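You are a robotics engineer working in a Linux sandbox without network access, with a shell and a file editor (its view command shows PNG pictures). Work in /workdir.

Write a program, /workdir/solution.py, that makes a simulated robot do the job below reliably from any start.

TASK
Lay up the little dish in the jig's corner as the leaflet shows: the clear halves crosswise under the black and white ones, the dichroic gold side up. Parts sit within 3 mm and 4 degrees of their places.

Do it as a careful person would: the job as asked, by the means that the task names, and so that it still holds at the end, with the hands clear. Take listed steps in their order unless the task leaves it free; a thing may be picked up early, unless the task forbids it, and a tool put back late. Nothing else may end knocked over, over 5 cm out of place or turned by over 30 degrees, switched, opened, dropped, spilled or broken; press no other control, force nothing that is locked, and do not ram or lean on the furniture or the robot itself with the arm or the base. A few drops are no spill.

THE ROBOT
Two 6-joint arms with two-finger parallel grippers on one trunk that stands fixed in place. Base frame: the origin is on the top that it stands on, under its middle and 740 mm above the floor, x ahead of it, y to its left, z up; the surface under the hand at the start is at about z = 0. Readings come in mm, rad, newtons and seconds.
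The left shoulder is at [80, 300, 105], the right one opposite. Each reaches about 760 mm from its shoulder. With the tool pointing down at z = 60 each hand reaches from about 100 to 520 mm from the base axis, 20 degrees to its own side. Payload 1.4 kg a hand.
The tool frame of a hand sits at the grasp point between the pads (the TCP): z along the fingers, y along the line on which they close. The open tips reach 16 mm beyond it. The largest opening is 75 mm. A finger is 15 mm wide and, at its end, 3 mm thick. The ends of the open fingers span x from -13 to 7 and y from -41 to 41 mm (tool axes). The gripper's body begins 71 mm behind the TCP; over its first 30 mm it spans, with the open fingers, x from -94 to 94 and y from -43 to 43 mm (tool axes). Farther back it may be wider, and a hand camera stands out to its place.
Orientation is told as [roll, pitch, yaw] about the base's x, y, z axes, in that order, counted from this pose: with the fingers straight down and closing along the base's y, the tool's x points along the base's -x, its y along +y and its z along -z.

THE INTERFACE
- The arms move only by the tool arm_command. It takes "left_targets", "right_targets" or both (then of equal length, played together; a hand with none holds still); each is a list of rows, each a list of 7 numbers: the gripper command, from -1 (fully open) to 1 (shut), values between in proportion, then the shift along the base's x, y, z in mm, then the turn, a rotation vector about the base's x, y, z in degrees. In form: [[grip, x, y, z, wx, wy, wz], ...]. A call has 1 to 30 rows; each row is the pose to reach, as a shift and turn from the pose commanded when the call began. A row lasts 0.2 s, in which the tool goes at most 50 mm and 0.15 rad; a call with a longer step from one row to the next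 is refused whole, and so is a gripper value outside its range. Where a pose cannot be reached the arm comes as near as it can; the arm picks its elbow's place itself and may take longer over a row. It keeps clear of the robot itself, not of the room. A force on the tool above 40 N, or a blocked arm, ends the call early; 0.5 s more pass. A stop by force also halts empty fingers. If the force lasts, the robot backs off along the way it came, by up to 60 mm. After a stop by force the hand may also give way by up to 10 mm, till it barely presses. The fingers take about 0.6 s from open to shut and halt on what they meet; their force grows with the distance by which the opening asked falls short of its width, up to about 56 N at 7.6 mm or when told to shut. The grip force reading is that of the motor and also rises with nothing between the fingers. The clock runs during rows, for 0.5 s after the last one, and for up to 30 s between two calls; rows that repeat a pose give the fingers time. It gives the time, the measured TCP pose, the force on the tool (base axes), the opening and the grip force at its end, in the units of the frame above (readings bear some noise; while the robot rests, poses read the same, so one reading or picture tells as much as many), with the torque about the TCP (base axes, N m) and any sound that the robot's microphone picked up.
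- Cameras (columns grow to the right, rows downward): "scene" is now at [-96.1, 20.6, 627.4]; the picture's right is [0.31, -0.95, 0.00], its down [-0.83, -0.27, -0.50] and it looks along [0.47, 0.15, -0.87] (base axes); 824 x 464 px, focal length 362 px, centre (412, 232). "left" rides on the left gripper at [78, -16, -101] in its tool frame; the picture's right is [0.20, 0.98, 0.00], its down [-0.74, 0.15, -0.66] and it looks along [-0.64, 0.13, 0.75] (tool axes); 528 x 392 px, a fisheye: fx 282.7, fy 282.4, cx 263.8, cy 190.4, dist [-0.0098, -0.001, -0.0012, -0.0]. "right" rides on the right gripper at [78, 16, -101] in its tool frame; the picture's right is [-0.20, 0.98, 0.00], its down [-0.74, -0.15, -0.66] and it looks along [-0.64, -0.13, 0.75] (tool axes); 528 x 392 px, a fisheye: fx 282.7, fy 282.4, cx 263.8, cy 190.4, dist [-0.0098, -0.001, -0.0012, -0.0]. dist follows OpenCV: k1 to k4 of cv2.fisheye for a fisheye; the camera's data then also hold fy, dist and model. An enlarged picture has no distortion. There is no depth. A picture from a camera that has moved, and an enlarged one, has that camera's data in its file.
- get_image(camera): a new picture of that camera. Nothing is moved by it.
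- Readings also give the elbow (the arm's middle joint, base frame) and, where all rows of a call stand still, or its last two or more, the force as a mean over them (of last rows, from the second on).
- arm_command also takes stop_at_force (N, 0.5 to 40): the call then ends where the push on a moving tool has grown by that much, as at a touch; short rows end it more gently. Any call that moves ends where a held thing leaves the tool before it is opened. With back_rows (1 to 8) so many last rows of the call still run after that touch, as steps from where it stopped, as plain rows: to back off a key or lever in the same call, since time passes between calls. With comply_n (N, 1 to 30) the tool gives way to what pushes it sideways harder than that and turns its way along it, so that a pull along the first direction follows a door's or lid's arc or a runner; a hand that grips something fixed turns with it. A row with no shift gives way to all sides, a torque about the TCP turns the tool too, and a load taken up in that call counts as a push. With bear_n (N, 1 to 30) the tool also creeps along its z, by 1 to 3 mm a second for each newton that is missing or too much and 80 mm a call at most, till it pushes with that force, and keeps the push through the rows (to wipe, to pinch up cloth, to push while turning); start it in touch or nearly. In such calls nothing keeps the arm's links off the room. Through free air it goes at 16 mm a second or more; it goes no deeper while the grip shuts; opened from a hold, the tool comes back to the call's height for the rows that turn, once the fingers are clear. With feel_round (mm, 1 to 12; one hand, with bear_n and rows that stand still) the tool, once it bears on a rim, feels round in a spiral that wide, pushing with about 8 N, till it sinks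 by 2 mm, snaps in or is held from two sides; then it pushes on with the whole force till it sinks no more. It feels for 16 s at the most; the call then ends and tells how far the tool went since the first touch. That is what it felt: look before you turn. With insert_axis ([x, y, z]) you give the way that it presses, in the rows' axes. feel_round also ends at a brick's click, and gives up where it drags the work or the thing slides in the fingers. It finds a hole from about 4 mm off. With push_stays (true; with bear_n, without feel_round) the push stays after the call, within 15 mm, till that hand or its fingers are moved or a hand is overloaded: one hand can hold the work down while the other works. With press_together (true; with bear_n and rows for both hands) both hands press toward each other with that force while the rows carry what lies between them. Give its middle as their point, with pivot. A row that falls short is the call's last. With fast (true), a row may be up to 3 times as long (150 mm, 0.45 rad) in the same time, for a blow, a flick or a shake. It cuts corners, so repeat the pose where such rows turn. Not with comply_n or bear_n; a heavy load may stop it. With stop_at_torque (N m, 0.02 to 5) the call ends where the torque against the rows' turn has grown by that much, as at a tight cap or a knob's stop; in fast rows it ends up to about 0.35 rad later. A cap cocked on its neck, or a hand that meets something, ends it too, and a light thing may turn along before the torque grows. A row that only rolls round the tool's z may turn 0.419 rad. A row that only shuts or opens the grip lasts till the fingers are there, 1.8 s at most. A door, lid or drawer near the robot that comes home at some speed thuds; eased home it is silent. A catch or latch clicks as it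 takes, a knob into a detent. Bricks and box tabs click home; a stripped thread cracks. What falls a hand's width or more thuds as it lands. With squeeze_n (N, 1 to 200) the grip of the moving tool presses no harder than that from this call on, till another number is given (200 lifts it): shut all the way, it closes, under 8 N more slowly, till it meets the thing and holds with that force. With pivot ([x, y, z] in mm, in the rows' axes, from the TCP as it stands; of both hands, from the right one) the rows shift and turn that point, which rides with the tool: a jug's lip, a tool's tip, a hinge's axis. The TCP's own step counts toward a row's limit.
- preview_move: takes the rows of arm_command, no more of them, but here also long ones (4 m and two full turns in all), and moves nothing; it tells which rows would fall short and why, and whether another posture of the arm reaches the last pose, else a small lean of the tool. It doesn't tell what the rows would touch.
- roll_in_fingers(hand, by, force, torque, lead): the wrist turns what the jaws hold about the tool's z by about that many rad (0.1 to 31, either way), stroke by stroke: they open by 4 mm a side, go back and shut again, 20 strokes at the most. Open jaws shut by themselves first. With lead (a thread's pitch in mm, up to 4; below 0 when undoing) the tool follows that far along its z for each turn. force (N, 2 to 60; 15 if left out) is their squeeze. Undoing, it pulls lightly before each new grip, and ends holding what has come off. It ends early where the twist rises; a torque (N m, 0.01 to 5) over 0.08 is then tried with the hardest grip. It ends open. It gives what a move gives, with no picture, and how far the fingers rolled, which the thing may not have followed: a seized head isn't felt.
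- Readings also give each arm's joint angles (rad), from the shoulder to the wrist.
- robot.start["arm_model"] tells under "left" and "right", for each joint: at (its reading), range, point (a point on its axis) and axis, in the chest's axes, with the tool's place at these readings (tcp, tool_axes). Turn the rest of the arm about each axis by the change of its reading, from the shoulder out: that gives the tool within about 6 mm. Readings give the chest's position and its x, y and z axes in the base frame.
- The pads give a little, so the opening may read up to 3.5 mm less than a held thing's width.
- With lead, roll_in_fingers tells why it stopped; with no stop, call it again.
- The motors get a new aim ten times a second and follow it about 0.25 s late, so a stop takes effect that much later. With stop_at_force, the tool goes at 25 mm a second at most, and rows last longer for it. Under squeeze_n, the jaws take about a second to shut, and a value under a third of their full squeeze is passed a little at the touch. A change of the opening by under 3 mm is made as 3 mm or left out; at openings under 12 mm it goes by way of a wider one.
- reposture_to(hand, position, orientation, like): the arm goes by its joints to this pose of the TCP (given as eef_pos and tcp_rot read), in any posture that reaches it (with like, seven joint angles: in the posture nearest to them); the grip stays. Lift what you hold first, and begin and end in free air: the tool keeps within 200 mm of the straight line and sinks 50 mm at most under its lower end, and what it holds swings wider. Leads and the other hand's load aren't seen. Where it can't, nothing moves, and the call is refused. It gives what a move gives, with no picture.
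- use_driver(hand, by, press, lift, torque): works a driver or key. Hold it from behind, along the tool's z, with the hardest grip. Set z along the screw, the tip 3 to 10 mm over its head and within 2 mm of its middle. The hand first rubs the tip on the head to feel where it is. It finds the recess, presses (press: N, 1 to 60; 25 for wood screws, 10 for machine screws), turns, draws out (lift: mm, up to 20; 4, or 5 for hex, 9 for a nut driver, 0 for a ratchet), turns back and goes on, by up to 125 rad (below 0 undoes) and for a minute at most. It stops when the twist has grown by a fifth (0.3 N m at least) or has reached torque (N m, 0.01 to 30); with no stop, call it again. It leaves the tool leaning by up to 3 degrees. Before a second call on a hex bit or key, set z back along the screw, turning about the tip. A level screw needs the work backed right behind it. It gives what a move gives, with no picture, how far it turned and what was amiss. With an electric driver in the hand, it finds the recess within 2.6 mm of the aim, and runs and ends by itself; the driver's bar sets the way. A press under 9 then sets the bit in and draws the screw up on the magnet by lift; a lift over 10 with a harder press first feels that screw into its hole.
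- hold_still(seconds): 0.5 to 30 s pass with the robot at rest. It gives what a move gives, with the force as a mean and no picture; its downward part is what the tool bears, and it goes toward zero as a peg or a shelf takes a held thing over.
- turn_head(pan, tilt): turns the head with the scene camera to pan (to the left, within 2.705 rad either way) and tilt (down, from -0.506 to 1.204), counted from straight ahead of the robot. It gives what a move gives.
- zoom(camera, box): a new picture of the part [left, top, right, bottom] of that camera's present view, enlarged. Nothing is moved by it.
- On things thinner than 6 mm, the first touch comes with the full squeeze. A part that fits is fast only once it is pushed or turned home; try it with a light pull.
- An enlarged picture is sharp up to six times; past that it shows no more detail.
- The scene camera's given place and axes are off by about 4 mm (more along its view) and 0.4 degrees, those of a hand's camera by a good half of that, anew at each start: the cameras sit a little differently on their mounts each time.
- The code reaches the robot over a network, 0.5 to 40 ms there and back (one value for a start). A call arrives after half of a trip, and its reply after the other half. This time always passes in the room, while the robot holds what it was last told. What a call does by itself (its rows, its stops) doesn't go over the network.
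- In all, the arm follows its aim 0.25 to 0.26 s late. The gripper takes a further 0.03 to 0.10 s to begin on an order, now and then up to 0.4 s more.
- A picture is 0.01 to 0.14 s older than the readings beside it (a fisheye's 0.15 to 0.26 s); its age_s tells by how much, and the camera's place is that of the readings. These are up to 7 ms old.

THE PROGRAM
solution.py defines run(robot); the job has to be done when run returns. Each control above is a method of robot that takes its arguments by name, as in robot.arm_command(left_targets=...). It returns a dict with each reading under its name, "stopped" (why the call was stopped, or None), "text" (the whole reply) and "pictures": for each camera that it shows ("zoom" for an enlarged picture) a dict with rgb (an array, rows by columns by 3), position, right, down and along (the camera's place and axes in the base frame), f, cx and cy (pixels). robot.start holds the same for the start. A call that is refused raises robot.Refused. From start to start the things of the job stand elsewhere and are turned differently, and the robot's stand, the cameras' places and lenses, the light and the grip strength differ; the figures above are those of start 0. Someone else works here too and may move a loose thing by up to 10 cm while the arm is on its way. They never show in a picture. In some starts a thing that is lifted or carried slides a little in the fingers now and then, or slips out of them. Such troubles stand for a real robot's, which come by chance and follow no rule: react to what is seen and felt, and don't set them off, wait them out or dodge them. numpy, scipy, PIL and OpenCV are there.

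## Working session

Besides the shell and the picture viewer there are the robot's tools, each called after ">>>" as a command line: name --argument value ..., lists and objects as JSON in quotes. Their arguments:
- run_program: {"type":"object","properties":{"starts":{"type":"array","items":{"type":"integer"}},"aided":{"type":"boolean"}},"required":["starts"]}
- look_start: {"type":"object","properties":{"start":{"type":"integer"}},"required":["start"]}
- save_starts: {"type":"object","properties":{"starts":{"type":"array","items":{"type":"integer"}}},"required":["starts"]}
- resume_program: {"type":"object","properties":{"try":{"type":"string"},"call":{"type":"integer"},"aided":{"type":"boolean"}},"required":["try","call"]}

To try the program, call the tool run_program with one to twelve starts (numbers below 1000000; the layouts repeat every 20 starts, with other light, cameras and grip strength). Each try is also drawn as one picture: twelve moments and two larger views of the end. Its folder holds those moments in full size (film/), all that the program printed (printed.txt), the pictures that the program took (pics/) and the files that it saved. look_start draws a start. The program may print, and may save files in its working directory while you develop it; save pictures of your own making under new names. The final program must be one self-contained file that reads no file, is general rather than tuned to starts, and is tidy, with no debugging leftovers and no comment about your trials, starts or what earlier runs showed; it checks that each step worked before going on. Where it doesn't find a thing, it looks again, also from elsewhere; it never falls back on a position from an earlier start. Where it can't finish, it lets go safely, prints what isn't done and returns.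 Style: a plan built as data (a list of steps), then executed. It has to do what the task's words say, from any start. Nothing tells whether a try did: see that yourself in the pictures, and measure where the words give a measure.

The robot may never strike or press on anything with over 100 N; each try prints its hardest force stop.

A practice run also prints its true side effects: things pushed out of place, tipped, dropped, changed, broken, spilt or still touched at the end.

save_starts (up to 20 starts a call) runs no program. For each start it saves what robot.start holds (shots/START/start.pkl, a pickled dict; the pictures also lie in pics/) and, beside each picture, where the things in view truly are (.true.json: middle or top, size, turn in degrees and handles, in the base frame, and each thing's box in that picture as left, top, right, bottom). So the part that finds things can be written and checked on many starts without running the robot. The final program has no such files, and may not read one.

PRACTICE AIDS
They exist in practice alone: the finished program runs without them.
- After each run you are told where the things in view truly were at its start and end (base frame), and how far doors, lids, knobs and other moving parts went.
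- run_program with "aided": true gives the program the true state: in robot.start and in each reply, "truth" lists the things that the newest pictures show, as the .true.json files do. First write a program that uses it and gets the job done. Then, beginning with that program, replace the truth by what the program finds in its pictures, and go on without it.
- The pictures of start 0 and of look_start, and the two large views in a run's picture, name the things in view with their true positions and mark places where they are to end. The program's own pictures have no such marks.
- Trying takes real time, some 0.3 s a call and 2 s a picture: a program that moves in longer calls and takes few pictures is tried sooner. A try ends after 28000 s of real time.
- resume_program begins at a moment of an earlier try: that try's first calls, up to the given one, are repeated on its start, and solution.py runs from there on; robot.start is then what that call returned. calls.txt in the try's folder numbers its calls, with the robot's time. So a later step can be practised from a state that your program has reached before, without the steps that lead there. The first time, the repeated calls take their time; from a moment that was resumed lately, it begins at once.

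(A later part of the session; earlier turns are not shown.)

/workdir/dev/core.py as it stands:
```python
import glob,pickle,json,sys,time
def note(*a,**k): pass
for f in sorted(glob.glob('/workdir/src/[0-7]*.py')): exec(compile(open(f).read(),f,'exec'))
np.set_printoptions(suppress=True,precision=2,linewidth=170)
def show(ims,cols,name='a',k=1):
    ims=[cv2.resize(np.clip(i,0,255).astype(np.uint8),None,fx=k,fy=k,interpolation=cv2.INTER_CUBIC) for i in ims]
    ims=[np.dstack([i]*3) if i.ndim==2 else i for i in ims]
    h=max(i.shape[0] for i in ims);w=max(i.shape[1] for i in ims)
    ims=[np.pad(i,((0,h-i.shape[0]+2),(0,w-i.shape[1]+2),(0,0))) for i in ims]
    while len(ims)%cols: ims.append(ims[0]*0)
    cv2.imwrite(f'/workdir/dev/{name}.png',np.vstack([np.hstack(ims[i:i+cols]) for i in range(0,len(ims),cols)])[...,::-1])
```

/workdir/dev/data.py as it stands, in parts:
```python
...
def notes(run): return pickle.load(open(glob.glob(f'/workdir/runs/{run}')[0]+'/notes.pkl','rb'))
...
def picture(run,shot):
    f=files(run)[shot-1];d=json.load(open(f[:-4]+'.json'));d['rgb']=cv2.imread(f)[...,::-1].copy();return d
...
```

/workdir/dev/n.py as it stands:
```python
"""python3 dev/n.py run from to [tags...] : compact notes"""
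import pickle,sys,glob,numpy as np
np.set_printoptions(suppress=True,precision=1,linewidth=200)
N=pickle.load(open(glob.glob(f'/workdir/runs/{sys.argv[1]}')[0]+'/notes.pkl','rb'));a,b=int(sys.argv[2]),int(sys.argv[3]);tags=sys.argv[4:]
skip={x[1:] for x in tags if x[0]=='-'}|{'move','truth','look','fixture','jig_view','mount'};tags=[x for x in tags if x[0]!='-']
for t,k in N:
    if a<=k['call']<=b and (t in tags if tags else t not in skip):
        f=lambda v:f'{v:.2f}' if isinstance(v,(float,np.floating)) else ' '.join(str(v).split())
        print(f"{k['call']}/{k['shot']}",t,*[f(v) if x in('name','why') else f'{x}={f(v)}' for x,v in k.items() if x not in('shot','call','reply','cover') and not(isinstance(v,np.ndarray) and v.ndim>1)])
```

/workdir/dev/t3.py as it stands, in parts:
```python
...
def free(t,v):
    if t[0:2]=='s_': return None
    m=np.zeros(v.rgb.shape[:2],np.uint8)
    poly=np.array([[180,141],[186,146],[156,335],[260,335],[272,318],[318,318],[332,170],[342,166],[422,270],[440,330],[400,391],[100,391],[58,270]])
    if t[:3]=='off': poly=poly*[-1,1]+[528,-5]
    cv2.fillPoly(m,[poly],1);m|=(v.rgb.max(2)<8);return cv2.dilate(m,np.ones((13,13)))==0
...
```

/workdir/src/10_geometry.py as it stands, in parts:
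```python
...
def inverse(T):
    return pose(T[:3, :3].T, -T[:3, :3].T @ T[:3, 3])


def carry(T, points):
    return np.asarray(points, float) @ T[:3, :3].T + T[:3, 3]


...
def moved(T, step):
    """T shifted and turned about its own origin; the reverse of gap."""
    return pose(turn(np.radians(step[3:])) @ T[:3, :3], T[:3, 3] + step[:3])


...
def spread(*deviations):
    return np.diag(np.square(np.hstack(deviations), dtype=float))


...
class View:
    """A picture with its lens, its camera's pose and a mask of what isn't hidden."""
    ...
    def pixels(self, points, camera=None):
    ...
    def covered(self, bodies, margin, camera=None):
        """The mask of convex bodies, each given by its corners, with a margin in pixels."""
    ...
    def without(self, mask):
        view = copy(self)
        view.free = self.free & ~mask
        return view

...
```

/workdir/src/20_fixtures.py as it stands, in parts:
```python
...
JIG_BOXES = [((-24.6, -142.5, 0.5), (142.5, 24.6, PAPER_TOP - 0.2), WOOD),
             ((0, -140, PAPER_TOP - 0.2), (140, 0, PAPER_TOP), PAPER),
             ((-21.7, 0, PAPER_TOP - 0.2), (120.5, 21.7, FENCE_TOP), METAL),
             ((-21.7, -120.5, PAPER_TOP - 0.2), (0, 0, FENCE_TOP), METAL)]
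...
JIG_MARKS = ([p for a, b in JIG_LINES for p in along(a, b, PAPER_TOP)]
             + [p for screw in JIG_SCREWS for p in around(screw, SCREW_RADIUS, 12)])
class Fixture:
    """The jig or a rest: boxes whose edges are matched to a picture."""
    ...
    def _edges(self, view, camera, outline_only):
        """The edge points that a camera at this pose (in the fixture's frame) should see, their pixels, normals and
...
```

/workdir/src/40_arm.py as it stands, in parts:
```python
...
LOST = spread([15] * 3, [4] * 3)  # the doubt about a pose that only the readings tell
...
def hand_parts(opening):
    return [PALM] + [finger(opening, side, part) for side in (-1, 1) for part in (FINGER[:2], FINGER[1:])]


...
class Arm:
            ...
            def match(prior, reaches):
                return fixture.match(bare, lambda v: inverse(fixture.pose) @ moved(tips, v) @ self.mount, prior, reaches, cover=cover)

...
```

```bash
cd /workdir && cat dev/data.py dev/v2.py dev/tl.py dev/t42.py
```

```text
exec(open('/workdir/dev/core.py').read())
import os,functools
@functools.lru_cache(None)
def notes(run): return pickle.load(open(glob.glob(f'/workdir/runs/{run}')[0]+'/notes.pkl','rb'))
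@functools.lru_cache(None)
def files(run): return sorted([f for f in glob.glob(f'/workdir/runs/{run}/pics/*.png') if not os.path.basename(f).startswith('000')],key=lambda f:int(os.path.basename(f).split('_')[0]))
def picture(run,shot):
    f=files(run)[shot-1];d=json.load(open(f[:-4]+'.json'));d['rgb']=cv2.imread(f)[...,::-1].copy();return d
def looks(run): return {k['shot']:k for t,k in notes(run) if t=='look'}
def truth(run,shot): return ([k['things'] for t,k in notes(run) if t=='truth' and k['shot']==shot]+[[]])[0]
def handview(run,shot):
    k=looks(run)[shot];v=View(picture(run,shot));v.pose=k['tips']@k['mount'];v.k=k
    parts=[PALM]+[finger(k['opening'],side,sec) for side in(-1,1) for sec in(FINGER[:2],FINGER[1:])]
    return v.without(v.covered([carry(k['tips'],p) for p in parts],4))
def label(im,t):
    im=np.clip(im*(170/np.percentile(im,85)),0,255).astype(np.uint8).copy();cv2.putText(im,str(t),(5,20),0,.6,(255,255,0),2);return im
def tpose(x): 
    T=flat(*x['centre'][:2],x['yaw']+(90 if x['size'][1]>x['size'][0] else 0),x['foot_top_z'][0]);return T
def true_frame(run,F,kind):
    """maps the true base frame to mine, by way of a fixture"""
    if kind=='jig':
        J=F;x0=min((390,340),key=lambda v:abs(v-J[0,3]));y0=round(J[1,3]/50)*50
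        return J@inverse(flat(x0,y0,-90))
    rs=[x for t,k in notes(run) if t=='truth' for x in k['things'] if 'rest' in x['name'] and norm(np.array(x['centre'][:2])-F[:2,3])<30]
    return pose(position=(*(F[:2,3]-rs[0]['centre'][:2]),0)) if rs else np.eye(4)
def reg(run,shot,J,kind='jig'):
    fx=Fixture(kind,JIG_BOXES,J,JIG_MARKS) if kind=='jig' else Fixture(kind,REST_BOXES,J)
    v=View(picture(run,shot));x,c,n,sh=fx.match(v,lambda y:inverse(J)@moved(v.pose,y),spread([4]*3,[.4]*3),(8,4,3,3),1.6);v.pose=moved(v.pose,x);return v
KINDS={'clear':CLEAR,'black':BLACK,'white':WHITE,'broad':BROAD,'slim':SLIM,'oblong':OBLONG,'square':SQUARE,'pebble':PEBBLE}
def kind_of(name): return next((v for k,v in KINDS.items() if k in name and 'rest' not in name),None)
def fixtures(run):
    F=[]
    for t,k in notes(run):
        if t=='fixture' and k['count']>80 and k['share']>.2:
            if k['name']=='jig': F.append(Fixture('jig',JIG_BOXES,flat(*k['at'],k['yaw'])@flat(-58.95,58.95),JIG_MARKS))
            else: F.append(Fixture('rest',REST_BOXES,flat(*k['at'],k['yaw'])))
    out=[]
    for f in F:
        if all(norm(f.centre-g.centre)>100 for g in out): out.append(f)
    return out[:3]
def err(T,U,kind):
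    return np.r_[T[:3,3]-U[:3,3],0 if kind.is_round else wrap(yaw_of(T)-yaw_of(U),kind.period),tilt_of(T)]
@functools.lru_cache(None)
def world(run):
    F=fixtures(run);things=[x for t,k in notes(run) if t=='truth' for x in k['things']]
    for f in F[1:]:
        G=true_frame(run,f.pose,'rest');seen={}
        for x in things:
            kd=kind_of(x['name'])
            if kd and x['foot_top_z'][0]==19 and x['tilt']==0 and f.distance(np.array(x['centre']))<0:
                same=seen.setdefault(kd,[])
                if len(same)<(2 if kd in(CLEAR,PEBBLE) else 1) and all(norm(T[:2,3]-(G@tpose(x))[:2,3])>40 for T in same): same.append(G@tpose(x))
        f.ribs=[(inverse(f.pose)@w,s) for kd,Ts in seen.items() for T in Ts for w,s in kd.ribs_under(T)]
    return F
def blank_of(run):
    k=[k for t,k in notes(run) if t=='first' and k['name']=='jig']
    return reg(run,k[0]['shot'] if k else 4,world(run)[0].pose)
def truth_pose(x,G):
    kd=kind_of(x['name']);T=G@tpose(x);T[2,3]=sum(x['foot_top_z'])/2-kd.size[2]/2;return T
def anyview(run,shot):
    if shot in looks(run): return handview(run,shot)
    v=View(picture(run,shot));jv=[k for t,k in notes(run) if t=='jig_view' and k['shot']==shot]
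    if jv: v.pose=jv[0]['pose']
    return v
def enhanced(v,T,half=(85,60),g=.5):
    im,seen=v.top_view(np.log(v.rgb[...,0]+6),T,half,g);return (np.clip(128+(blur(im,.7)-blur(im,10))*900,0,255)*(.5+.5*seen))[::-1]
"""shows shots: python3 dev/v2.py run shot... (or run:shot)"""
exec(open('/workdir/dev/data.py').read())
ims=[];run=None
for a in sys.argv[1:]:
    if not a.isdigit(): run=a;continue
    im=picture(run,int(a))['rgb'];k=440/im.shape[1];ims.append(label(cv2.resize(im,None,fx=k,fy=k,interpolation=cv2.INTER_AREA).astype(float),a))
show(ims,3 if len(ims)>4 else 2)
"""truth timeline: prints a thing whenever it changes while not being carried"""
import pickle,sys,numpy as np
N=pickle.load(open(f'/workdir/runs/{sys.argv[1]}/notes.pkl','rb'));a,b=int(sys.argv[2]),int(sys.argv[3]);key=sys.argv[4]
last=None;tips=None
for i,(t,k) in enumerate(N):
    if not a<=k['call']<=b: continue
    if t=='truth':
        cur=[(*[int(v) for v in x['centre']],int(x['yaw']),x['tilt']) for x in k['things'] if key in x['name']]
        lk=[kk for tt,kk in N[i:i+4] if tt=='look' and kk['call']==k['call']]
        if cur!=last: print(k['call'],k['shot'],cur,'tips',lk[-1]['tips'][:3,3].round(1) if lk else '',lk[-1]['opening'] if lk else '')
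        last=cur
    elif t in('grip','down','pushed','job'): print(k['call'],t)
exec(open('/workdir/dev/data.py').read())
np.set_printoptions(precision=2)
for t,k in notes(sys.argv[1]):
    if int(sys.argv[2])<=k['call']<=int(sys.argv[3]):
        if t=='move':
            r=k['reply'];s=k['side'];print(k['call'],s,k['n'],k['last'].round(1),r[s+'_eef_pos'],r[s+'_joint angles'],r[s+'_contact_force'],k['stopped'])
        if t=='look': print(k['call'],'look',k['name'],k['step'].round(1),k['count'],round(k['share'],2))
```

```bash
cd /workdir && python3 dev/t42.py 026_start210 150 192 | cut -c1-230; python3 dev/tl.py 026_start210 100 200 clear | cut -c1-200; python3 dev/v2.py 026_start210 67 68 70 71 72 79
```

```text
150 left 20 [   1.   -71.6 -353.4   23.3   -3.3    0.5  -86.7] [307.0, 170.3, 95.5] [0.627, 0.229, 0.0, 1.71, 1.323, 1.597, -0.942] [-0.4, 1.8, -0.9] None
151 left 2 [ 1.   3.4 -0.8 -3.4  0.8  0.4 -0.1] [309.9, 169.0, 92.7] [0.627, 0.257, 0.0, 1.689, 1.33, 1.6, -0.948] [-1.8, 1.3, -1.5] None
152 look jig [-5.2  3.  21.4  2.6 -3.1  0. ] 100 0.43
153 left 8 [  1.    7.3  -1.1 -53.1  -4.4   3.1   1.3] [320.4, 167.4, 42.0] [0.569, 0.333, 0.0, 1.784, 1.159, 1.52, -0.995] [3.6, -1.2, 1.3] None
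154 left 2 [ 1.  -2.8 -0.5 -0.3 -0.4  0.  -0.2] [317.6, 168.4, 38.8] [0.567, 0.33, 0.0, 1.801, 1.148, 1.515, -0.997] [5.6, -3.3, -0.4] None
155 look jig [ 5.1 -0.1 -2.5 -0.  -0.1 -0. ] 102 0.48
156 left 2 [ 1.  -6.4 -0.6  5.6 -0.2  0.1  0.2] [313.5, 167.1, 43.9] [0.578, 0.307, 0.0, 1.808, 1.157, 1.511, -0.99] [1.8, 0.2, -0.2] None
157 look jig [-0.3 -0.2  0.4 -0.1  0.   0.1] 97 0.46
158 left 3 [  1.   -0.2   0.9 -10.3  -0.3   0.4   0.1] [311.9, 168.0, 37.3] [0.572, 0.309, 0.0, 1.834, 1.129, 1.503, -0.993] [0.0, -1.8, 0.4] None
159 left 2 [ 1.   1.9 -0.5 -1.7  0.2 -0.2 -0.2] [312.4, 167.9, 36.1] [0.574, 0.312, 0.0, 1.834, 1.126, 1.504, -0.993] [2.0, -0.8, 1.4] None
160 look jig [-0.4  0.3 -0.8  0.   0.1 -0.1] 92 0.44
161 left 3 [-0.5  0.   0.   0.   0.   0.   0. ] [311.9, 167.6, 35.6] [0.574, 0.314, 0.0, 1.834, 1.127, 1.503, -0.993] [0.0, -0.3, -0.1] None
162 left 4 [-0.5 -0.6  0.4 16.8 -0.1 -0.1  0. ] [311.7, 167.6, 48.1] [0.574, 0.302, 0.0, 1.799, 1.178, 1.503, -0.993] [0.4, 0.2, -1.6] None
163 left 6 [-0.5 -2.2  1.5 58.1 -0.  -0.  -0. ] [309.9, 169.1, 105.6] [0.574, 0.253, 0.0, 1.628, 1.396, 1.504, -0.995] [0.5, 0.8, -0.2] None
164 left 20 [ -0.5 -35.6 202.4  55.7  11.4   2.9 109.1] [286.6, 315.8, 149.8] [-0.059, 0.117, 0.0, 1.635, 1.527, 1.527, -0.211] [-2.0, -0.9, -1.3] None
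166 left 15 [  -0.5  -15.3 -190.1  -75.9   -4.6    0.9  -81. ] [268.5, 128.2, 76.9] [0.78, 0.262, 0.0, 1.745, 1.285, 1.532, -0.784] [-0.8, 1.5, -0.3] None
167 left 2 [-0.5  2.5 -1.7 -2.8  0.1 -0.1 -0.3] [270.5, 126.6, 73.6] [0.782, 0.272, 0.0, 1.744, 1.272, 1.536, -0.784] [-1.3, 1.1, -1.2] None
168 look jig [-6.7  0.1 -8.7  0.8 -2.5  0.4] 72 0.4
169 left 3 [0.6 0.  0.  0.  0.  0.  0. ] [272.2, 125.3, 73.8] [0.782, 0.278, 0.0, 1.737, 1.272, 1.538, -0.789] [-0.2, -0.3, 0.0] None
170 left 4 [  0.6   7.3   2.3 -20.6  -1.2   3.1   0.3] [277.8, 127.4, 53.8] [0.742, 0.328, 0.0, 1.752, 1.234, 1.494, -0.834] [-2.0, 0.2, 0.2] None
171 left 2 [ 0.6  3.  -1.   0.4 -0.4 -0.2  0.1] [279.6, 128.3, 53.6] [0.735, 0.332, 0.0, 1.751, 1.234, 1.494, -0.841] [-2.0, 1.1, -1.2] None
172 look jig [ 2.7  0.2 -0.4 -0.1  0.2 -0.1] 58 0.39
173 left 2 [ 0.6 -2.9 -1.5  1.9  0.1 -0.5  0.1] [278.5, 126.5, 53.7] [0.742, 0.332, 0.0, 1.751, 1.232, 1.496, -0.834] [-0.2, 0.8, -0.7] None
174 look jig [ 0.4 -0.1  0.4 -0.1  0.2 -0. ] 64 0.43
175 left 3 [  0.6  -1.5  -0.3 -10.8   0.4  -0.2   0.1] [277.7, 124.6, 46.7] [0.749, 0.332, 0.0, 1.777, 1.194, 1.496, -0.82] [0.8, 0.3, 0.4] None
176 left 2 [ 0.6 -0.4  1.4 -2.5  0.5  0.2 -0.4] [277.5, 125.7, 44.4] [0.75, 0.335, 0.0, 1.784, 1.189, 1.503, -0.824] [-0.3, 0.7, 0.4] None
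177 look jig [ 0.7 -0.1 -0.7 -0.1  0.3 -0. ] 50 0.35
177 look rest [ 14.8 -12.    9.3  -1.3   1.1   0.1] 29 0.63
178 left 7 [ 0.6 -3.7  3.4 74.1 -0.2 -0.2 -0. ] [274.0, 129.4, 113.6] [0.75, 0.276, 0.0, 1.583, 1.457, 1.503, -0.827] [0.6, 0.2, -1.1] None
179 left 20 [  0.6  -1.1 245.   58.6   9.2   1.8 109.7] [276.2, 235.3, 145.3] [0.318, 0.119, 0.0, 1.655, 1.527, 1.506, -0.396] [3.9, -0.2, 2.4] None
185 left 10 [   0.6   -0.8 -108.2  -62.8   -4.4    1.3  -48.9] [272.1, 130.1, 84.2] [0.75, 0.281, 0.0, 1.693, 1.34, 1.503, -0.815] [-1.1, 2.2, -0.1] None
186 left 2 [ 0.6  3.1 -2.2 -1.5 -0.4 -0.  -0.2] [275.2, 127.9, 82.0] [0.749, 0.297, 0.0, 1.682, 1.335, 1.501, -0.824] [-0.8, 0.9, -0.9] None
187 look jig [-4.1  0.   2.9 -0.1  0.4 -0.1] 98 0.48
188 left 3 [0.6 0.  0.  0.  0.  0.  0. ] [275.2, 127.9, 82.0] [0.749, 0.297, 0.0, 1.682, 1.335, 1.501, -0.824] [-1.6, 1.4, -0.8] None
189 left 5 [  0.6   5.2  -0.2 -32.1   0.1  -0.4  -0.1] [282.6, 124.9, 52.1] [0.74, 0.335, 0.0, 1.749, 1.216, 1.501, -0.833] [-0.4, 0.5, 0.9] None
190 left 2 [ 0.6 -2.   1.3 -0.4  0.3 -0.2  0.1] [281.0, 126.4, 50.6] [0.744, 0.335, 0.0, 1.758, 1.213, 1.504, -0.833] [0.6, 0.2, 0.0] None
191 look jig [ 0.1 -0.   0.1 -0.  -0.   0. ] 23 0.16
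191 look rest [ 16.6 -14.6   6.6  -0.8   1.2   0.1] 37 0.65
192 left 6 [ 0.6 -2.9  2.6 62.8 -0.  -0.  -0. ] [277.4, 129.6, 109.0] [0.744, 0.281, 0.0, 1.593, 1.435, 1.506, -0.833] [-0.8, 0.0, -1.1] None
100 44 [(380, 537, 21, -93, 0), (365, 193, 14, 0, 0)] tips [355.5 121.5  19.7] 15.3
106 46 [(380, 537, 21, -93, 0), (365, 200, 14, 0, 0)] tips  
106 pushed
147 63 [(380, 536, 21, -93, 0), (365, 200, 14, 0, 0)] tips  
149 63 [(377, 534, 47, -93, 1), (365, 200, 14, 0, 0)] tips  
150 63 [(303, 159, 78, -180, 1), (365, 200, 14, 0, 0)] tips  
151 63 [(306, 157, 74, 180, 1), (365, 200, 14, 0, 0)] tips  
153 64 [(316, 156, 24, -180, 5), (365, 200, 14, 0, 0)] tips  
154 64 [(314, 157, 21, -180, 5), (365, 200, 14, 0, 0)] tips  
156 65 [(310, 156, 26, -180, 5), (365, 200, 14, 0, 0)] tips  
158 66 [(307, 156, 19, -180, 6), (365, 200, 14, 0, 0)] tips  
159 66 [(308, 156, 18, -180, 5), (365, 200, 14, 0, 0)] tips  
161 67 [(308, 156, 14, -180, 0), (365, 200, 14, 0, 0)] tips  
```

View /workdir/dev/a.png

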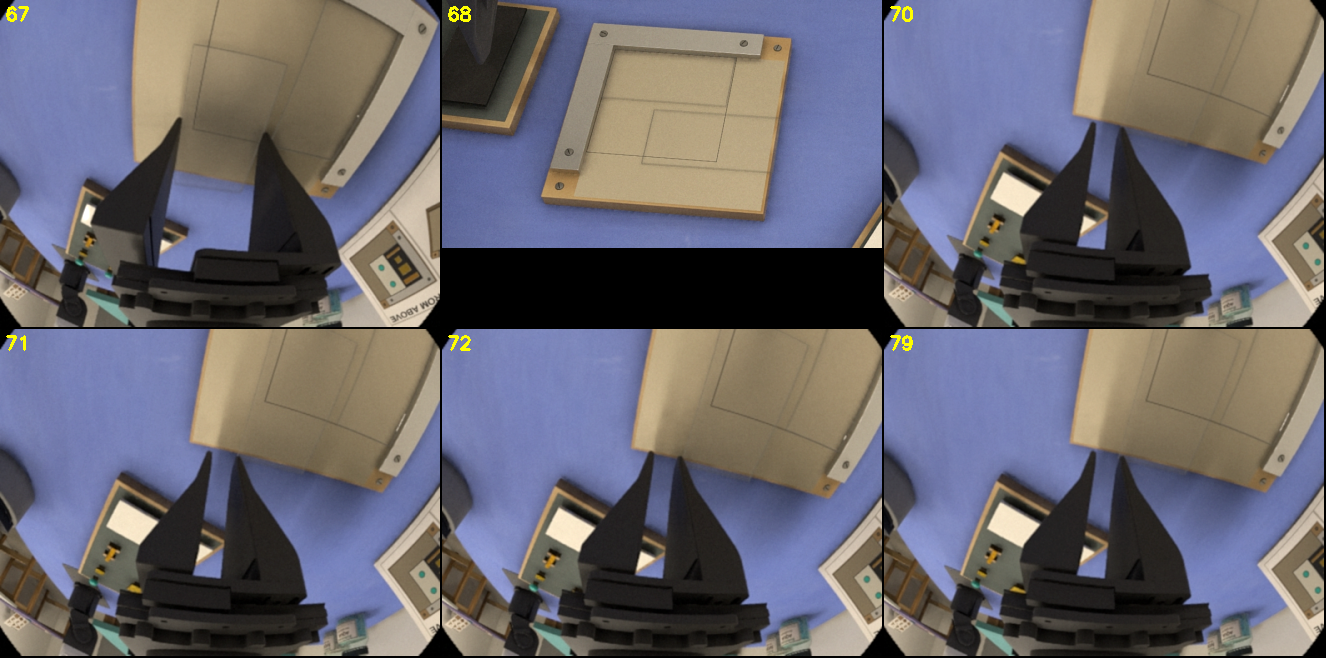

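```bash
cd /workdir && cat dev/core.py | head -30; cat > dev/t60.py <<'E'
exec(open('/workdir/dev/data.py').read())
run=sys.argv[1];ims=[]
for shot in map(int,sys.argv[2:]):
    k=[k for t,k in notes(run) if t=='look' and k['shot']==shot and k['name']=='jig'][0]
    v=View(picture(run,shot));v.pose=k['tips']@k['mount']
    v=v.without(v.covered([carry(k['tips'],p) for p in hand_parts(k['opening'])],4))
    fx=Fixture('jig',JIG_BOXES,k['fixture'],JIG_MARKS)
    for cover in (k['cover'],()):
        for prior,reaches in ((spread([3]*3,[.6]*3),(14,8,4,3,3)),(LOST,(40,30,20,12,6,4,3,3))):
            x,c,n,sh=fx.match(v,lambda y:inverse(fx.pose)@moved(k['tips'],y)@k['mount'],prior,reaches,cover=cover)
            print(shot,len(cover),x.round(1),n,round(sh,2),np.sqrt(np.diag(c)).round(2))
    w=v.without(v.covered(k['cover'],5))
    pts,px,nr,st,al=fx._edges(w,inverse(fx.pose)@v.pose,False)
    im=cv2.resize((v.rgb*(0.6+0.4*w.free[...,None])).astype(np.uint8),None,fx=2,fy=2)
    for p,a in zip(px,al): cv2.circle(im,tuple(int(c) for c in 2*p+.5),1,(255,0,0) if a else (0,255,0),-1)
    for p in v.pixels(carry(fx.pose,fx.marks[:,:3])): cv2.circle(im,tuple(int(c) for c in np.clip(2*p+.5,-9999,9999)),1,(255,255,0),-1)
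    ims.append(im[:500,350:1056])
show(ims,2)
E
python3 dev/t60.py 026_start210 72 79
```

```text
import glob,pickle,json,sys,time
def note(*a,**k): pass
for f in sorted(glob.glob('/workdir/src/[0-7]*.py')): exec(compile(open(f).read(),f,'exec'))
np.set_printoptions(suppress=True,precision=2,linewidth=170)
def show(ims,cols,name='a',k=1):
    ims=[cv2.resize(np.clip(i,0,255).astype(np.uint8),None,fx=k,fy=k,interpolation=cv2.INTER_CUBIC) for i in ims]
    ims=[np.dstack([i]*3) if i.ndim==2 else i for i in ims]
    h=max(i.shape[0] for i in ims);w=max(i.shape[1] for i in ims)
    ims=[np.pad(i,((0,h-i.shape[0]+2),(0,w-i.shape[1]+2),(0,0))) for i in ims]
    while len(ims)%cols: ims.append(ims[0]*0)
    cv2.imwrite(f'/workdir/dev/{name}.png',np.vstack([np.hstack(ims[i:i+cols]) for i in range(0,len(ims),cols)])[...,::-1])
72 6 [-0.1 -0.   0.2 -0.   0.1 -0.1] 46 0.32 [0.23 3.   1.33 0.5  0.54 0.29]
72 6 [ 0.4 -0.1  5.8 -0.2  2.5 -0.1] 54 0.38 [ 0.82 15.    5.87  0.91  2.58  0.3 ]
72 0 [-0.  -1.2  0.3 -0.1  0.1 -0.1] 50 0.27 [0.22 0.96 1.31 0.48 0.54 0.27]
72 0 [ 0.7 -0.3  8.1 -0.2  3.4  0. ] 60 0.32 [0.81 1.31 4.68 0.89 2.09 0.29]
79 6 [ 3.4  0.  -2.  -0.1  0.2 -0.1] 61 0.41 [0.25 3.   1.29 0.45 0.54 0.27]
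79 6 [ 4.3 -0.1  3.   0.   2.5 -0. ] 65 0.42 [ 1.17 15.    5.38  0.66  2.48  0.27]
79 0 [ 3.4 -1.3 -1.9 -0.1  0.3 -0.1] 62 0.31 [0.26 0.95 1.26 0.44 0.54 0.27]
79 0 [ 4.8 -0.1  5.2  0.   3.5  0. ] 70 0.34 [1.07 1.21 4.19 0.7  1.97 0.26]
```

View /workdir/dev/a.png

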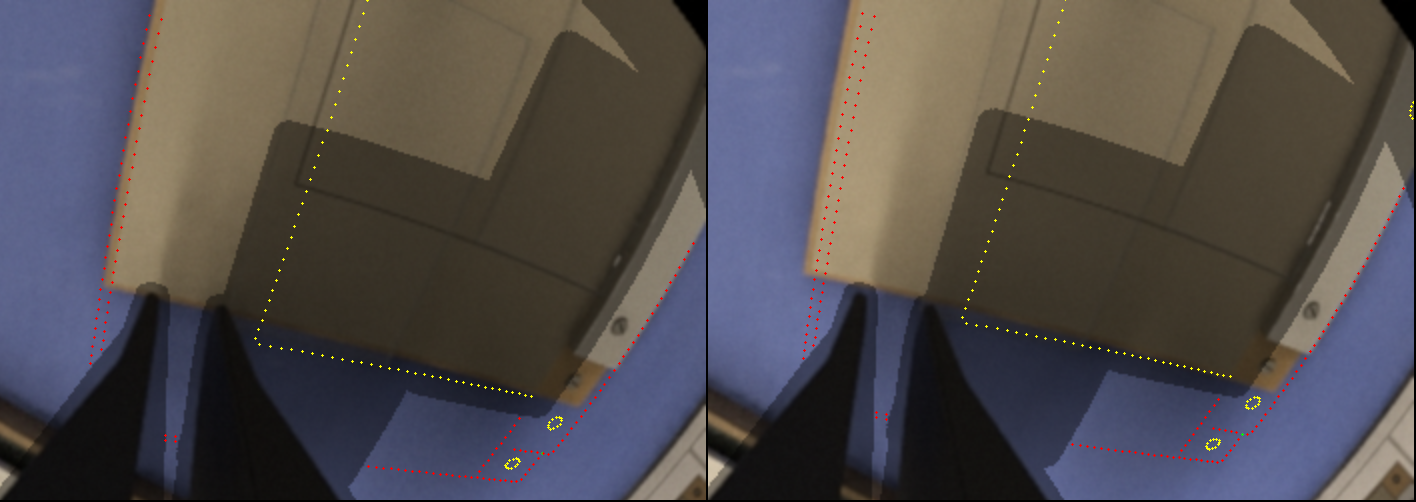

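```bash
cd /workdir && python3 dev/t42.py 026_start210 60 152 | grep -E "look|^(112|113|14[6-9]|15[01]) " | cut -c1-200; python3 dev/n.py 026_start210 112 152 look | cut -c1-220;  python3 dev/v2.py 026_start210 48 58 60 62 64 65
```

```text
62 look rest [ 0.1 -0.8  0.4 -0.   0.  -0.1] 146 0.64
67 look jig [  3.2 -14.1  10.3   0.8   0.1   0.1] 136 0.55
69 look jig [-1.   0.  -1.2  0.  -0.  -0. ] 182 0.82
71 look jig [ 0.3  0.4 -0.1 -0.  -0.  -0. ] 177 0.8
73 look jig [ 1.5  1.1  0.2  0.  -0.2  0. ] 164 0.72
80 look jig [ -1.5 -12.2   0.6  -0.5   0.3   0.2] 199 0.66
83 look jig [-1.1 -0.4 -0.3 -0.   0.1 -0.3] 223 0.67
85 look jig [-0.   0.2 -0.1  0.  -0.  -0.1] 220 0.6
87 look jig [ 0.5  1.2 -0.1 -0.  -0.   0.2] 225 0.64
89 look jig [ 0.1 -0.  -0.5  0.   0.   0. ] 215 0.66
95 look jig [-0.6  8.9 -6.9  0.5 -0.3 -0.2] 202 0.8
98 look jig [ 1.2  1.2 -0.5  0.1 -0.   0.2] 186 0.85
100 look jig [-0.5 -0.3 -0.2  0.1  0.1 -0.1] 183 0.85
103 look jig [ 0.7 -0.2 -0.4 -0.1  0.   0.1] 160 0.82
105 look jig [ 0.1 -1.  -0.3 -0.1 -0.  -0. ] 159 0.8
112 left 3 [-1.  0.  0.  0.  0.  0.  0.] [250.7, 382.1, 160.5] [-0.396, 0.005, 0.0, 1.698, 1.525, 1.571, -0.045] [0.7, -0.5, -0.1] None
113 left 16 [ -1.  107.9 162.7 -78.4  -3.8  -1.3 -22.4] [359.4, 544.7, 84.5] [-0.621, 0.716, 0.0, 1.03, 1.497, 1.557, -0.665] [-3.4, -2.4, -1.0] None
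114 look rest [-26.2  18.3  -0.8  -0.7  -0.   -0.1] 229 0.81
130 look rest [ 1.7  4.8  6.4 -0.  -0.6 -0.1] 188 0.8
136 look rest [ -1.5  -6.  -11.1  -0.4  -1.6  -0.3] 225 0.84
139 look rest [ 0.7  0.4 -1.6 -0.  -0.5  0.2] 198 0.84
141 look rest [ 0.9  0.5 -1.3  0.1 -0.4  0.1] 181 0.85
146 look rest [0.1 1.1 0.5 0.1 0.1 0.1] 179 0.83
147 left 3 [1. 0. 0. 0. 0. 0. 0.] [383.6, 524.8, 40.0] [-0.531, 0.799, 0.0, 1.079, 1.396, 1.606, -0.585] [-1.3, -0.1, -0.3] None
148 left 3 [1. 0. 0. 0. 0. 0. 0.] [383.6, 524.8, 40.0] [-0.531, 0.799, 0.0, 1.079, 1.396, 1.606, -0.585] [-0.7, 0.7, -0.9] None
149 left 4 [ 1.  -2.1 -1.2 34.1  0.2 -0.3 -0. ] [381.2, 522.5, 67.1] [-0.529, 0.794, 0.0, 0.983, 1.51, 1.606, -0.583] [1.7, 1.6, -1.6] None
150 left 20 [   1.   -71.6 -353.4   23.3   -3.3    0.5  -86.7] [307.0, 170.3, 95.5] [0.627, 0.229, 0.0, 1.71, 1.323, 1.597, -0.942] [-0.4, 1.8, -0.9] None
151 left 2 [ 1.   3.4 -0.8 -3.4  0.8  0.4 -0.1] [309.9, 169.0, 92.7] [0.627, 0.257, 0.0, 1.689, 1.33, 1.6, -0.948] [-1.8, 1.3, -1.5] None
152 look jig [-5.2  3.  21.4  2.6 -3.1  0. ] 100 0.43
114/48 look side=left rest step=[-26.2 18.3 -0.8 -0.7 -0. -0.1] sd=[0.3 0.6 1.4 0.3 0.5 0.1] count=229 share=0.81 opening=74.60
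130/58 look side=left rest step=[ 1.7 4.8 6.4 -0. -0.6 -0.1] sd=[0.5 2. 1. 0.5 0.3 0.3] count=188 share=0.80 opening=74.60
136/60 look side=left rest step=[ -1.5 -6. -11.1 -0.4 -1.6 -0.3] sd=[0.3 0.5 0.8 0.3 0.5 0.1] count=225 share=0.84 opening=74.60
139/61 look side=left rest step=[ 0.7 0.4 -1.6 -0. -0.5 0.2] sd=[0.1 0.4 0.6 0.2 0.4 0.1] count=198 share=0.84 opening=66.20
141/62 look side=left rest step=[ 0.9 0.5 -1.3 0.1 -0.4 0.1] sd=[0.1 0.4 0.6 0.2 0.4 0.1] count=181 share=0.85 opening=66.20
146/63 look side=left rest step=[0.1 1.1 0.5 0.1 0.1 0.1] sd=[0.1 0.4 0.6 0.2 0.4 0.1] count=179 share=0.83 opening=66.20
152/64 look side=left jig step=[-5.2 3. 21.4 2.6 -3.1 0. ] sd=[2. 1.7 2. 0.5 1.4 0.2] count=100 share=0.43 opening=49.10
```

View /workdir/dev/a.png

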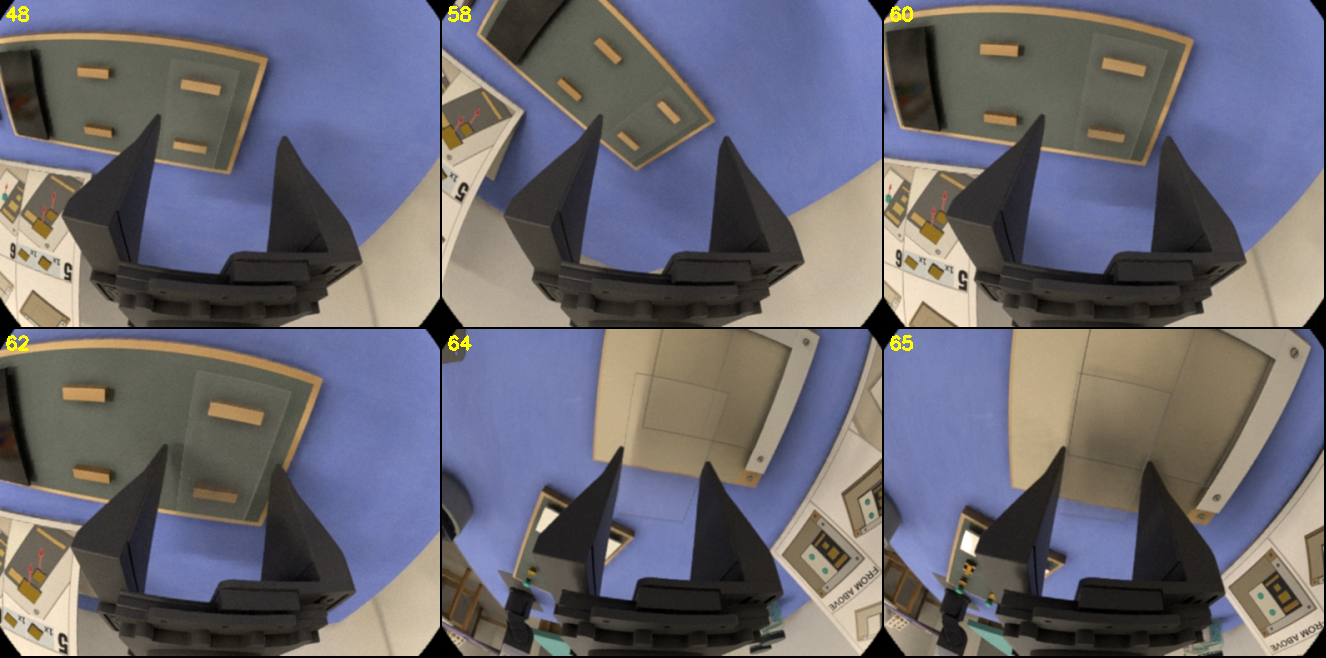

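```bash
cd /workdir && grep -n -i "stop" runs/026_start241/calls.txt | head -5; python3 dev/n.py 026_start241 0 2000 TROUBLE state | cut -c1-200 | tail -22; python3 dev/tl.py 026_start241 300 700 square | cut -c1-160
```

```text
72/36 state errors=[('cle', 6.9, 8.2, 0.0)]
106/45 state errors=[('cle', 0.0, 0.0, 0.0)]
133/53 state errors=[('cle', 0.0, 0.0, 0.0), ('cle', 4.9, 9.4, -0.3)]
166/62 state errors=[('cle', 0.0, 0.0, 0.0), ('cle', 0.0, 0.0, 0.0)]
198/71 state errors=[('cle', 0.0, 0.0, 0.0), ('cle', 0.0, 0.0, 0.0), ('bla', 8.9, 8.4, 0.7)]
226/79 state errors=[('cle', 0.0, 0.0, 0.0), ('cle', 0.0, 0.0, 0.0), ('bla', 0.0, 0.0, 0.3)]
257/89 state errors=[('cle', 0.0, 0.0, 0.0), ('cle', 0.0, 0.0, 0.0), ('bla', 0.0, 0.0, 0.3), ('whi', 9.8, 6.1, -0.2)]
281/96 state errors=[('cle', 0.0, 0.0, 0.0), ('cle', 0.0, 0.0, 0.0), ('bla', 0.0, 0.0, 0.1), ('whi', 0.1, 0.0, 0.3)]
309/105 state errors=[('cle', 0.0, 0.0, 0.0), ('cle', 0.0, 0.0, 0.0), ('bla', 0.0, 0.0, 0.2), ('whi', 0.1, 0.0, -0.1), ('bro', -2.0, -0.3, -0.2)]
335/113 state errors=[('cle', 0.0, 0.0, 0.0), ('cle', 0.0, 0.0, 0.0), ('bla', 0.0, 0.0, 0.2), ('whi', 0.0, 0.0, 0.0), ('bro', -2.0, -0.3, -0.2), ('sli', -0.5, 0.8, -0.5)]
368/123 state errors=[('cle', 0.0, 0.0, 0.0), ('cle', 0.0, 0.0, 0.0), ('bla', 0.0, 0.0, 0.1), ('whi', 0.2, 0.0, -0.0), ('bro', -2.1, -0.3, -0.2), ('sli', -0.5, 0.8, -0.5), ('obl', -1.8, 0.4, 0.2)]
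396/131 state errors=[('cle', 0.0, 0.0, 0.0), ('cle', 0.0, 0.0, 0.0), ('bla', 0.0, 0.0, 0.2), ('whi', 0.1, 0.0, 0.1), ('bro', -2.1, -0.3, -0.2), ('sli', -0.5, 0.8, -0.6), ('obl', -1.8, 0.4, 0.2), ('sq
412/135 TROUBLE the square isn't where it was
488/170 state errors=[('cle', 0.0, 0.0, 0.0), ('cle', 0.0, 0.0, 0.0), ('bla', 0.0, 0.0, 0.2), ('whi', 0.0, 0.0, 0.0), ('bro', -2.3, -0.2, -0.1), ('sli', -0.5, 0.7, -0.4), ('obl', -1.8, 0.4, 0.3)]
492/171 TROUBLE the square isn't where it was
561/206 state errors=[('cle', 0.0, 0.0, 0.0), ('cle', 0.0, 0.0, 0.0), ('bla', 0.0, 0.0, 0.1), ('whi', 0.0, 0.0, 0.0), ('bro', -2.3, -0.2, -0.2), ('sli', -0.5, 0.7, -0.5), ('obl', -1.7, 0.4, 0.4)]
619/236 TROUBLE the square can't be found
625/241 state errors=[('cle', 0.0, 0.0, 0.0), ('cle', 0.0, 0.0, 0.0), ('bla', 0.0, 0.0, 0.2), ('whi', 0.2, 0.0, -0.1), ('bro', -2.2, -0.2, -0.1), ('sli', -0.5, 0.7, -0.5), ('obl', -1.8, 0.4, 0.3)]
682/271 TROUBLE the square can't be found
688/276 state errors=[('cle', 0.0, 0.0, 0.0), ('cle', 0.0, 0.0, 0.0), ('bla', 0.0, 0.0, 0.2), ('whi', 0.2, 0.0, -0.0), ('bro', -2.3, -0.2, -0.2), ('sli', -0.5, 0.7, -0.5), ('obl', -1.8, 0.4, 0.4)]
745/306 TROUBLE the square can't be found
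751/311 state errors=[('cle', 0.0, 0.0, 0.0), ('cle', 0.0, 0.0, 0.0), ('bla', 0.0, 0.0, 0.2), ('whi', 0.3, 0.0, -0.1), ('bro', -2.3, -0.2, -0.2), ('sli', -0.5, 0.7, -0.5), ('obl', -1.8, 0.4, 0.3)]
300 102 [(316, -322, 21, -66, 0)] tips  
377 126 [(317, -323, 21, -66, 2)] tips  
379 126 [(316, -323, 50, -66, 2)] tips  
380 126 [(330, -20, 54, -86, 1)] tips  
381 126 [(331, 70, 52, -91, 0)] tips  
383 127 [(322, 73, 29, -91, 1)] tips  
385 128 [(320, 75, 33, -91, 1)] tips  
387 129 [(320, 75, 27, -91, 1)] tips  
389 129 [(320, 76, 25, -91, 1)] tips  
391 130 [(320, 75, 20, -92, 0)] tips  
407 134 [(320, 75, 19, -91, 0)] tips  
409 134 [(319, 67, 25, -118, 90)] tips  
410 134 [(319, 67, 25, -91, 89)] tips  
411 134 [(319, 67, 25, -135, 90)] tips  
```

```bash
cd /workdir && python3 dev/n.py 026_start241 377 412 -hidden | cut -c1-190; python3 dev/t42.py 026_start241 397 412 | cut -c1-200; python3 dev/v2.py 026_start241 131 132 133 134 135 171
```

```text
378/126 gripped square opening=13.60 off=[ 1. -0.9 0.9] tips=-2.74
382/127 load square pro=0.00 contra=0.00 d=[-0. 0. 0. -0. 0. 0.]
384/128 load square pro=0.09 contra=0.00 d=[-1.5 -0. -0. 0. 0. -0. ]
384/128 steer k=1.00 off=[ 1.7 -1.6 -3.6 -0.4 -0. -0.1] strain=-2.67
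386/129 load square pro=0.09 contra=0.00 d=[-0.4 -0. -0. -0. 0. 0. ]
386/129 steer k=1.10 off=[ 0.2 0.5 0.2 0.1 -0.2 -0. ] strain=-2.50
390/130 steer k=1.00 off=[-0.4 0.6 -0.3 -0. 0.1 0.1] strain=0.91
391/130 released square at=[ 24.8 -68.8 22.8] tips=18.74
396/131 confirm slim bar pro=1.00 contra=0.00 d=[ 0. -0. 0. 0. -0. -0.]
396/131 confirm oblong pro=1.00 contra=0.00 d=[ 0. 0. -0. 0. -0. 0.1]
396/131 confirm square pro=1.00 contra=0.00 d=[-2.1 -0.1 -0. 0. -0. 0.1]
396/131 confirm broad bar pro=1.00 contra=0.00 d=[-0. -0.1 -0. -0. -0. -0. ]
396/131 confirm white half pro=0.98 contra=0.02 d=[ 0. 0.1 0. 0. -0. 0.2]
396/131 confirm black half pro=1.00 contra=0.00 d=[ 0.1 -0. 0. 0. -0. 0. ]
396/131 state errors=[('cle', 0.0, 0.0, 0.0), ('cle', 0.0, 0.0, 0.0), ('bla', 0.0, 0.0, 0.2), ('whi', 0.1, 0.0, 0.1), ('bro', -2.1, -0.3, -0.2), ('sli', -0.5, 0.8, -0.6), ('obl', -1.8, 0.4, 
396/131 grasp square side=left shift=0 angle=0 gap=3.50 lean=0 risk=0 foot=1.30 at=[320.8 78.1 18. ] to=[323.4 77.6 18. ]
399/132 confirm square pro=1.00 contra=0.00 d=[-0.9 0.6 0. 0. 0. 0.1]
402/133 confirm square pro=0.81 contra=0.00 d=[ 0.3 0.2 -0. -0. -0. -1.2]
402/133 steer k=1.00 off=[-0.1 0.7 1.1 0.1 -0. 1.1] strain=1.55
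406/134 steer k=1.00 off=[-0.6 -1.1 -0.1 0.1 0. -0.1] strain=-1.37
408/134 gripped square opening=0.00 off=[ 1.1 -0.6 -1. ] tips=2.32
412/135 confirm square pro=0.00 contra=1.00 d=[ 0. 0. -0. -0. 0. -0.]
412/135 confirm square pro=0.00 contra=1.00 d=[ 0. 0. -0. -0. 0. -0.]
412/135 TROUBLE the square isn't where it was
397 left 3 [-1.  0.  0.  0.  0.  0.  0.] [247.5, 378.8, 150.3] [-0.372, -0.019, 0.0, 1.761, 1.48, 1.604, 0.005] [1.1, -0.9, 0.7] None
398 left 18 [  -1.    76.2 -287.2  -66.     2.2   -1.3  -20.1] [323.1, 92.6, 84.9] [0.602, 0.463, 0.0, 1.424, 1.335, 1.593, 0.627] [-0.7, 1.0, -0.5] None
399 look jig [ 1.6  7.5 -2.   0.3 -0.1  0.1] 185 0.76
400 left 3 [0.4 0.  0.  0.  0.  0.  0. ] [324.1, 91.5, 84.7] [0.602, 0.468, 0.0, 1.419, 1.335, 1.592, 0.632] [0.8, -1.0, 0.8] None
401 left 6 [  0.4  -2.3  -6.3 -35.4  -0.3   0.1  -0.1] [322.0, 86.0, 51.6] [0.614, 0.489, 0.0, 1.52, 1.21, 1.588, 0.641] [1.0, -0.6, 0.9] None
402 look jig [ 0.3 -0.1 -0.4  0.   0.1 -0.1] 184 0.75
403 left 3 [  0.4   0.1  -0.7 -15.4  -0.1   0.1  -1.2] [321.4, 84.3, 36.2] [0.62, 0.501, 0.0, 1.562, 1.152, 1.587, 0.634] [0.1, 0.1, 0.9] None
404 left 2 [ 0.4  1.4  1.2  0.7  0.   0.1 -0.2] [321.6, 85.3, 34.8] [0.616, 0.506, 0.0, 1.56, 1.154, 1.583, 0.625] [-2.5, 0.8, -0.5] None
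405 left 2 [ 0.4  1.1 -0.   2.9  0.  -0.5  0.1] [322.3, 85.4, 36.3] [0.618, 0.506, 0.0, 1.553, 1.159, 1.587, 0.625] [-6.6, 5.6, -0.8] None
406 look jig [-0.7 -1.3 -0.1 -0.   0.   0. ] 213 0.76
407 left 3 [1. 0. 0. 0. 0. 0. 0.] [322.2, 86.5, 37.3] [0.614, 0.506, 0.0, 1.552, 1.166, 1.587, 0.625] [-3.8, 2.0, -1.1] stopped in row 1 (left hand): the force on the tool passed its limit at 40 N (th
408 left 3 [1. 0. 0. 0. 0. 0. 0.] [321.8, 85.9, 37.4] [0.616, 0.506, 0.0, 1.552, 1.164, 1.587, 0.625] [-0.2, -1.2, 0.3] None
409 left 3 [0.4 0.  0.  0.  0.  0.  0. ] [321.5, 85.8, 37.5] [0.618, 0.506, 0.0, 1.552, 1.166, 1.587, 0.625] [-0.1, -0.3, -0.7] None
410 left 4 [ 0.4 -0.2  0.1 14.2 -0.  -0.   0. ] [321.2, 86.3, 47.6] [0.616, 0.503, 0.0, 1.518, 1.211, 1.587, 0.625] [-0.7, -1.2, -0.7] None
411 left 2 [ 0.4  1.2  0.5  2.4 -0.4 -0.6 -0.1] [322.3, 86.1, 51.4] [0.616, 0.49, 0.0, 1.517, 1.211, 1.588, 0.623] [1.4, -0.3, -1.1] None
412 look jig [-0.5  0.3  0.   0.   0.1 -0.1] 207 0.77
```

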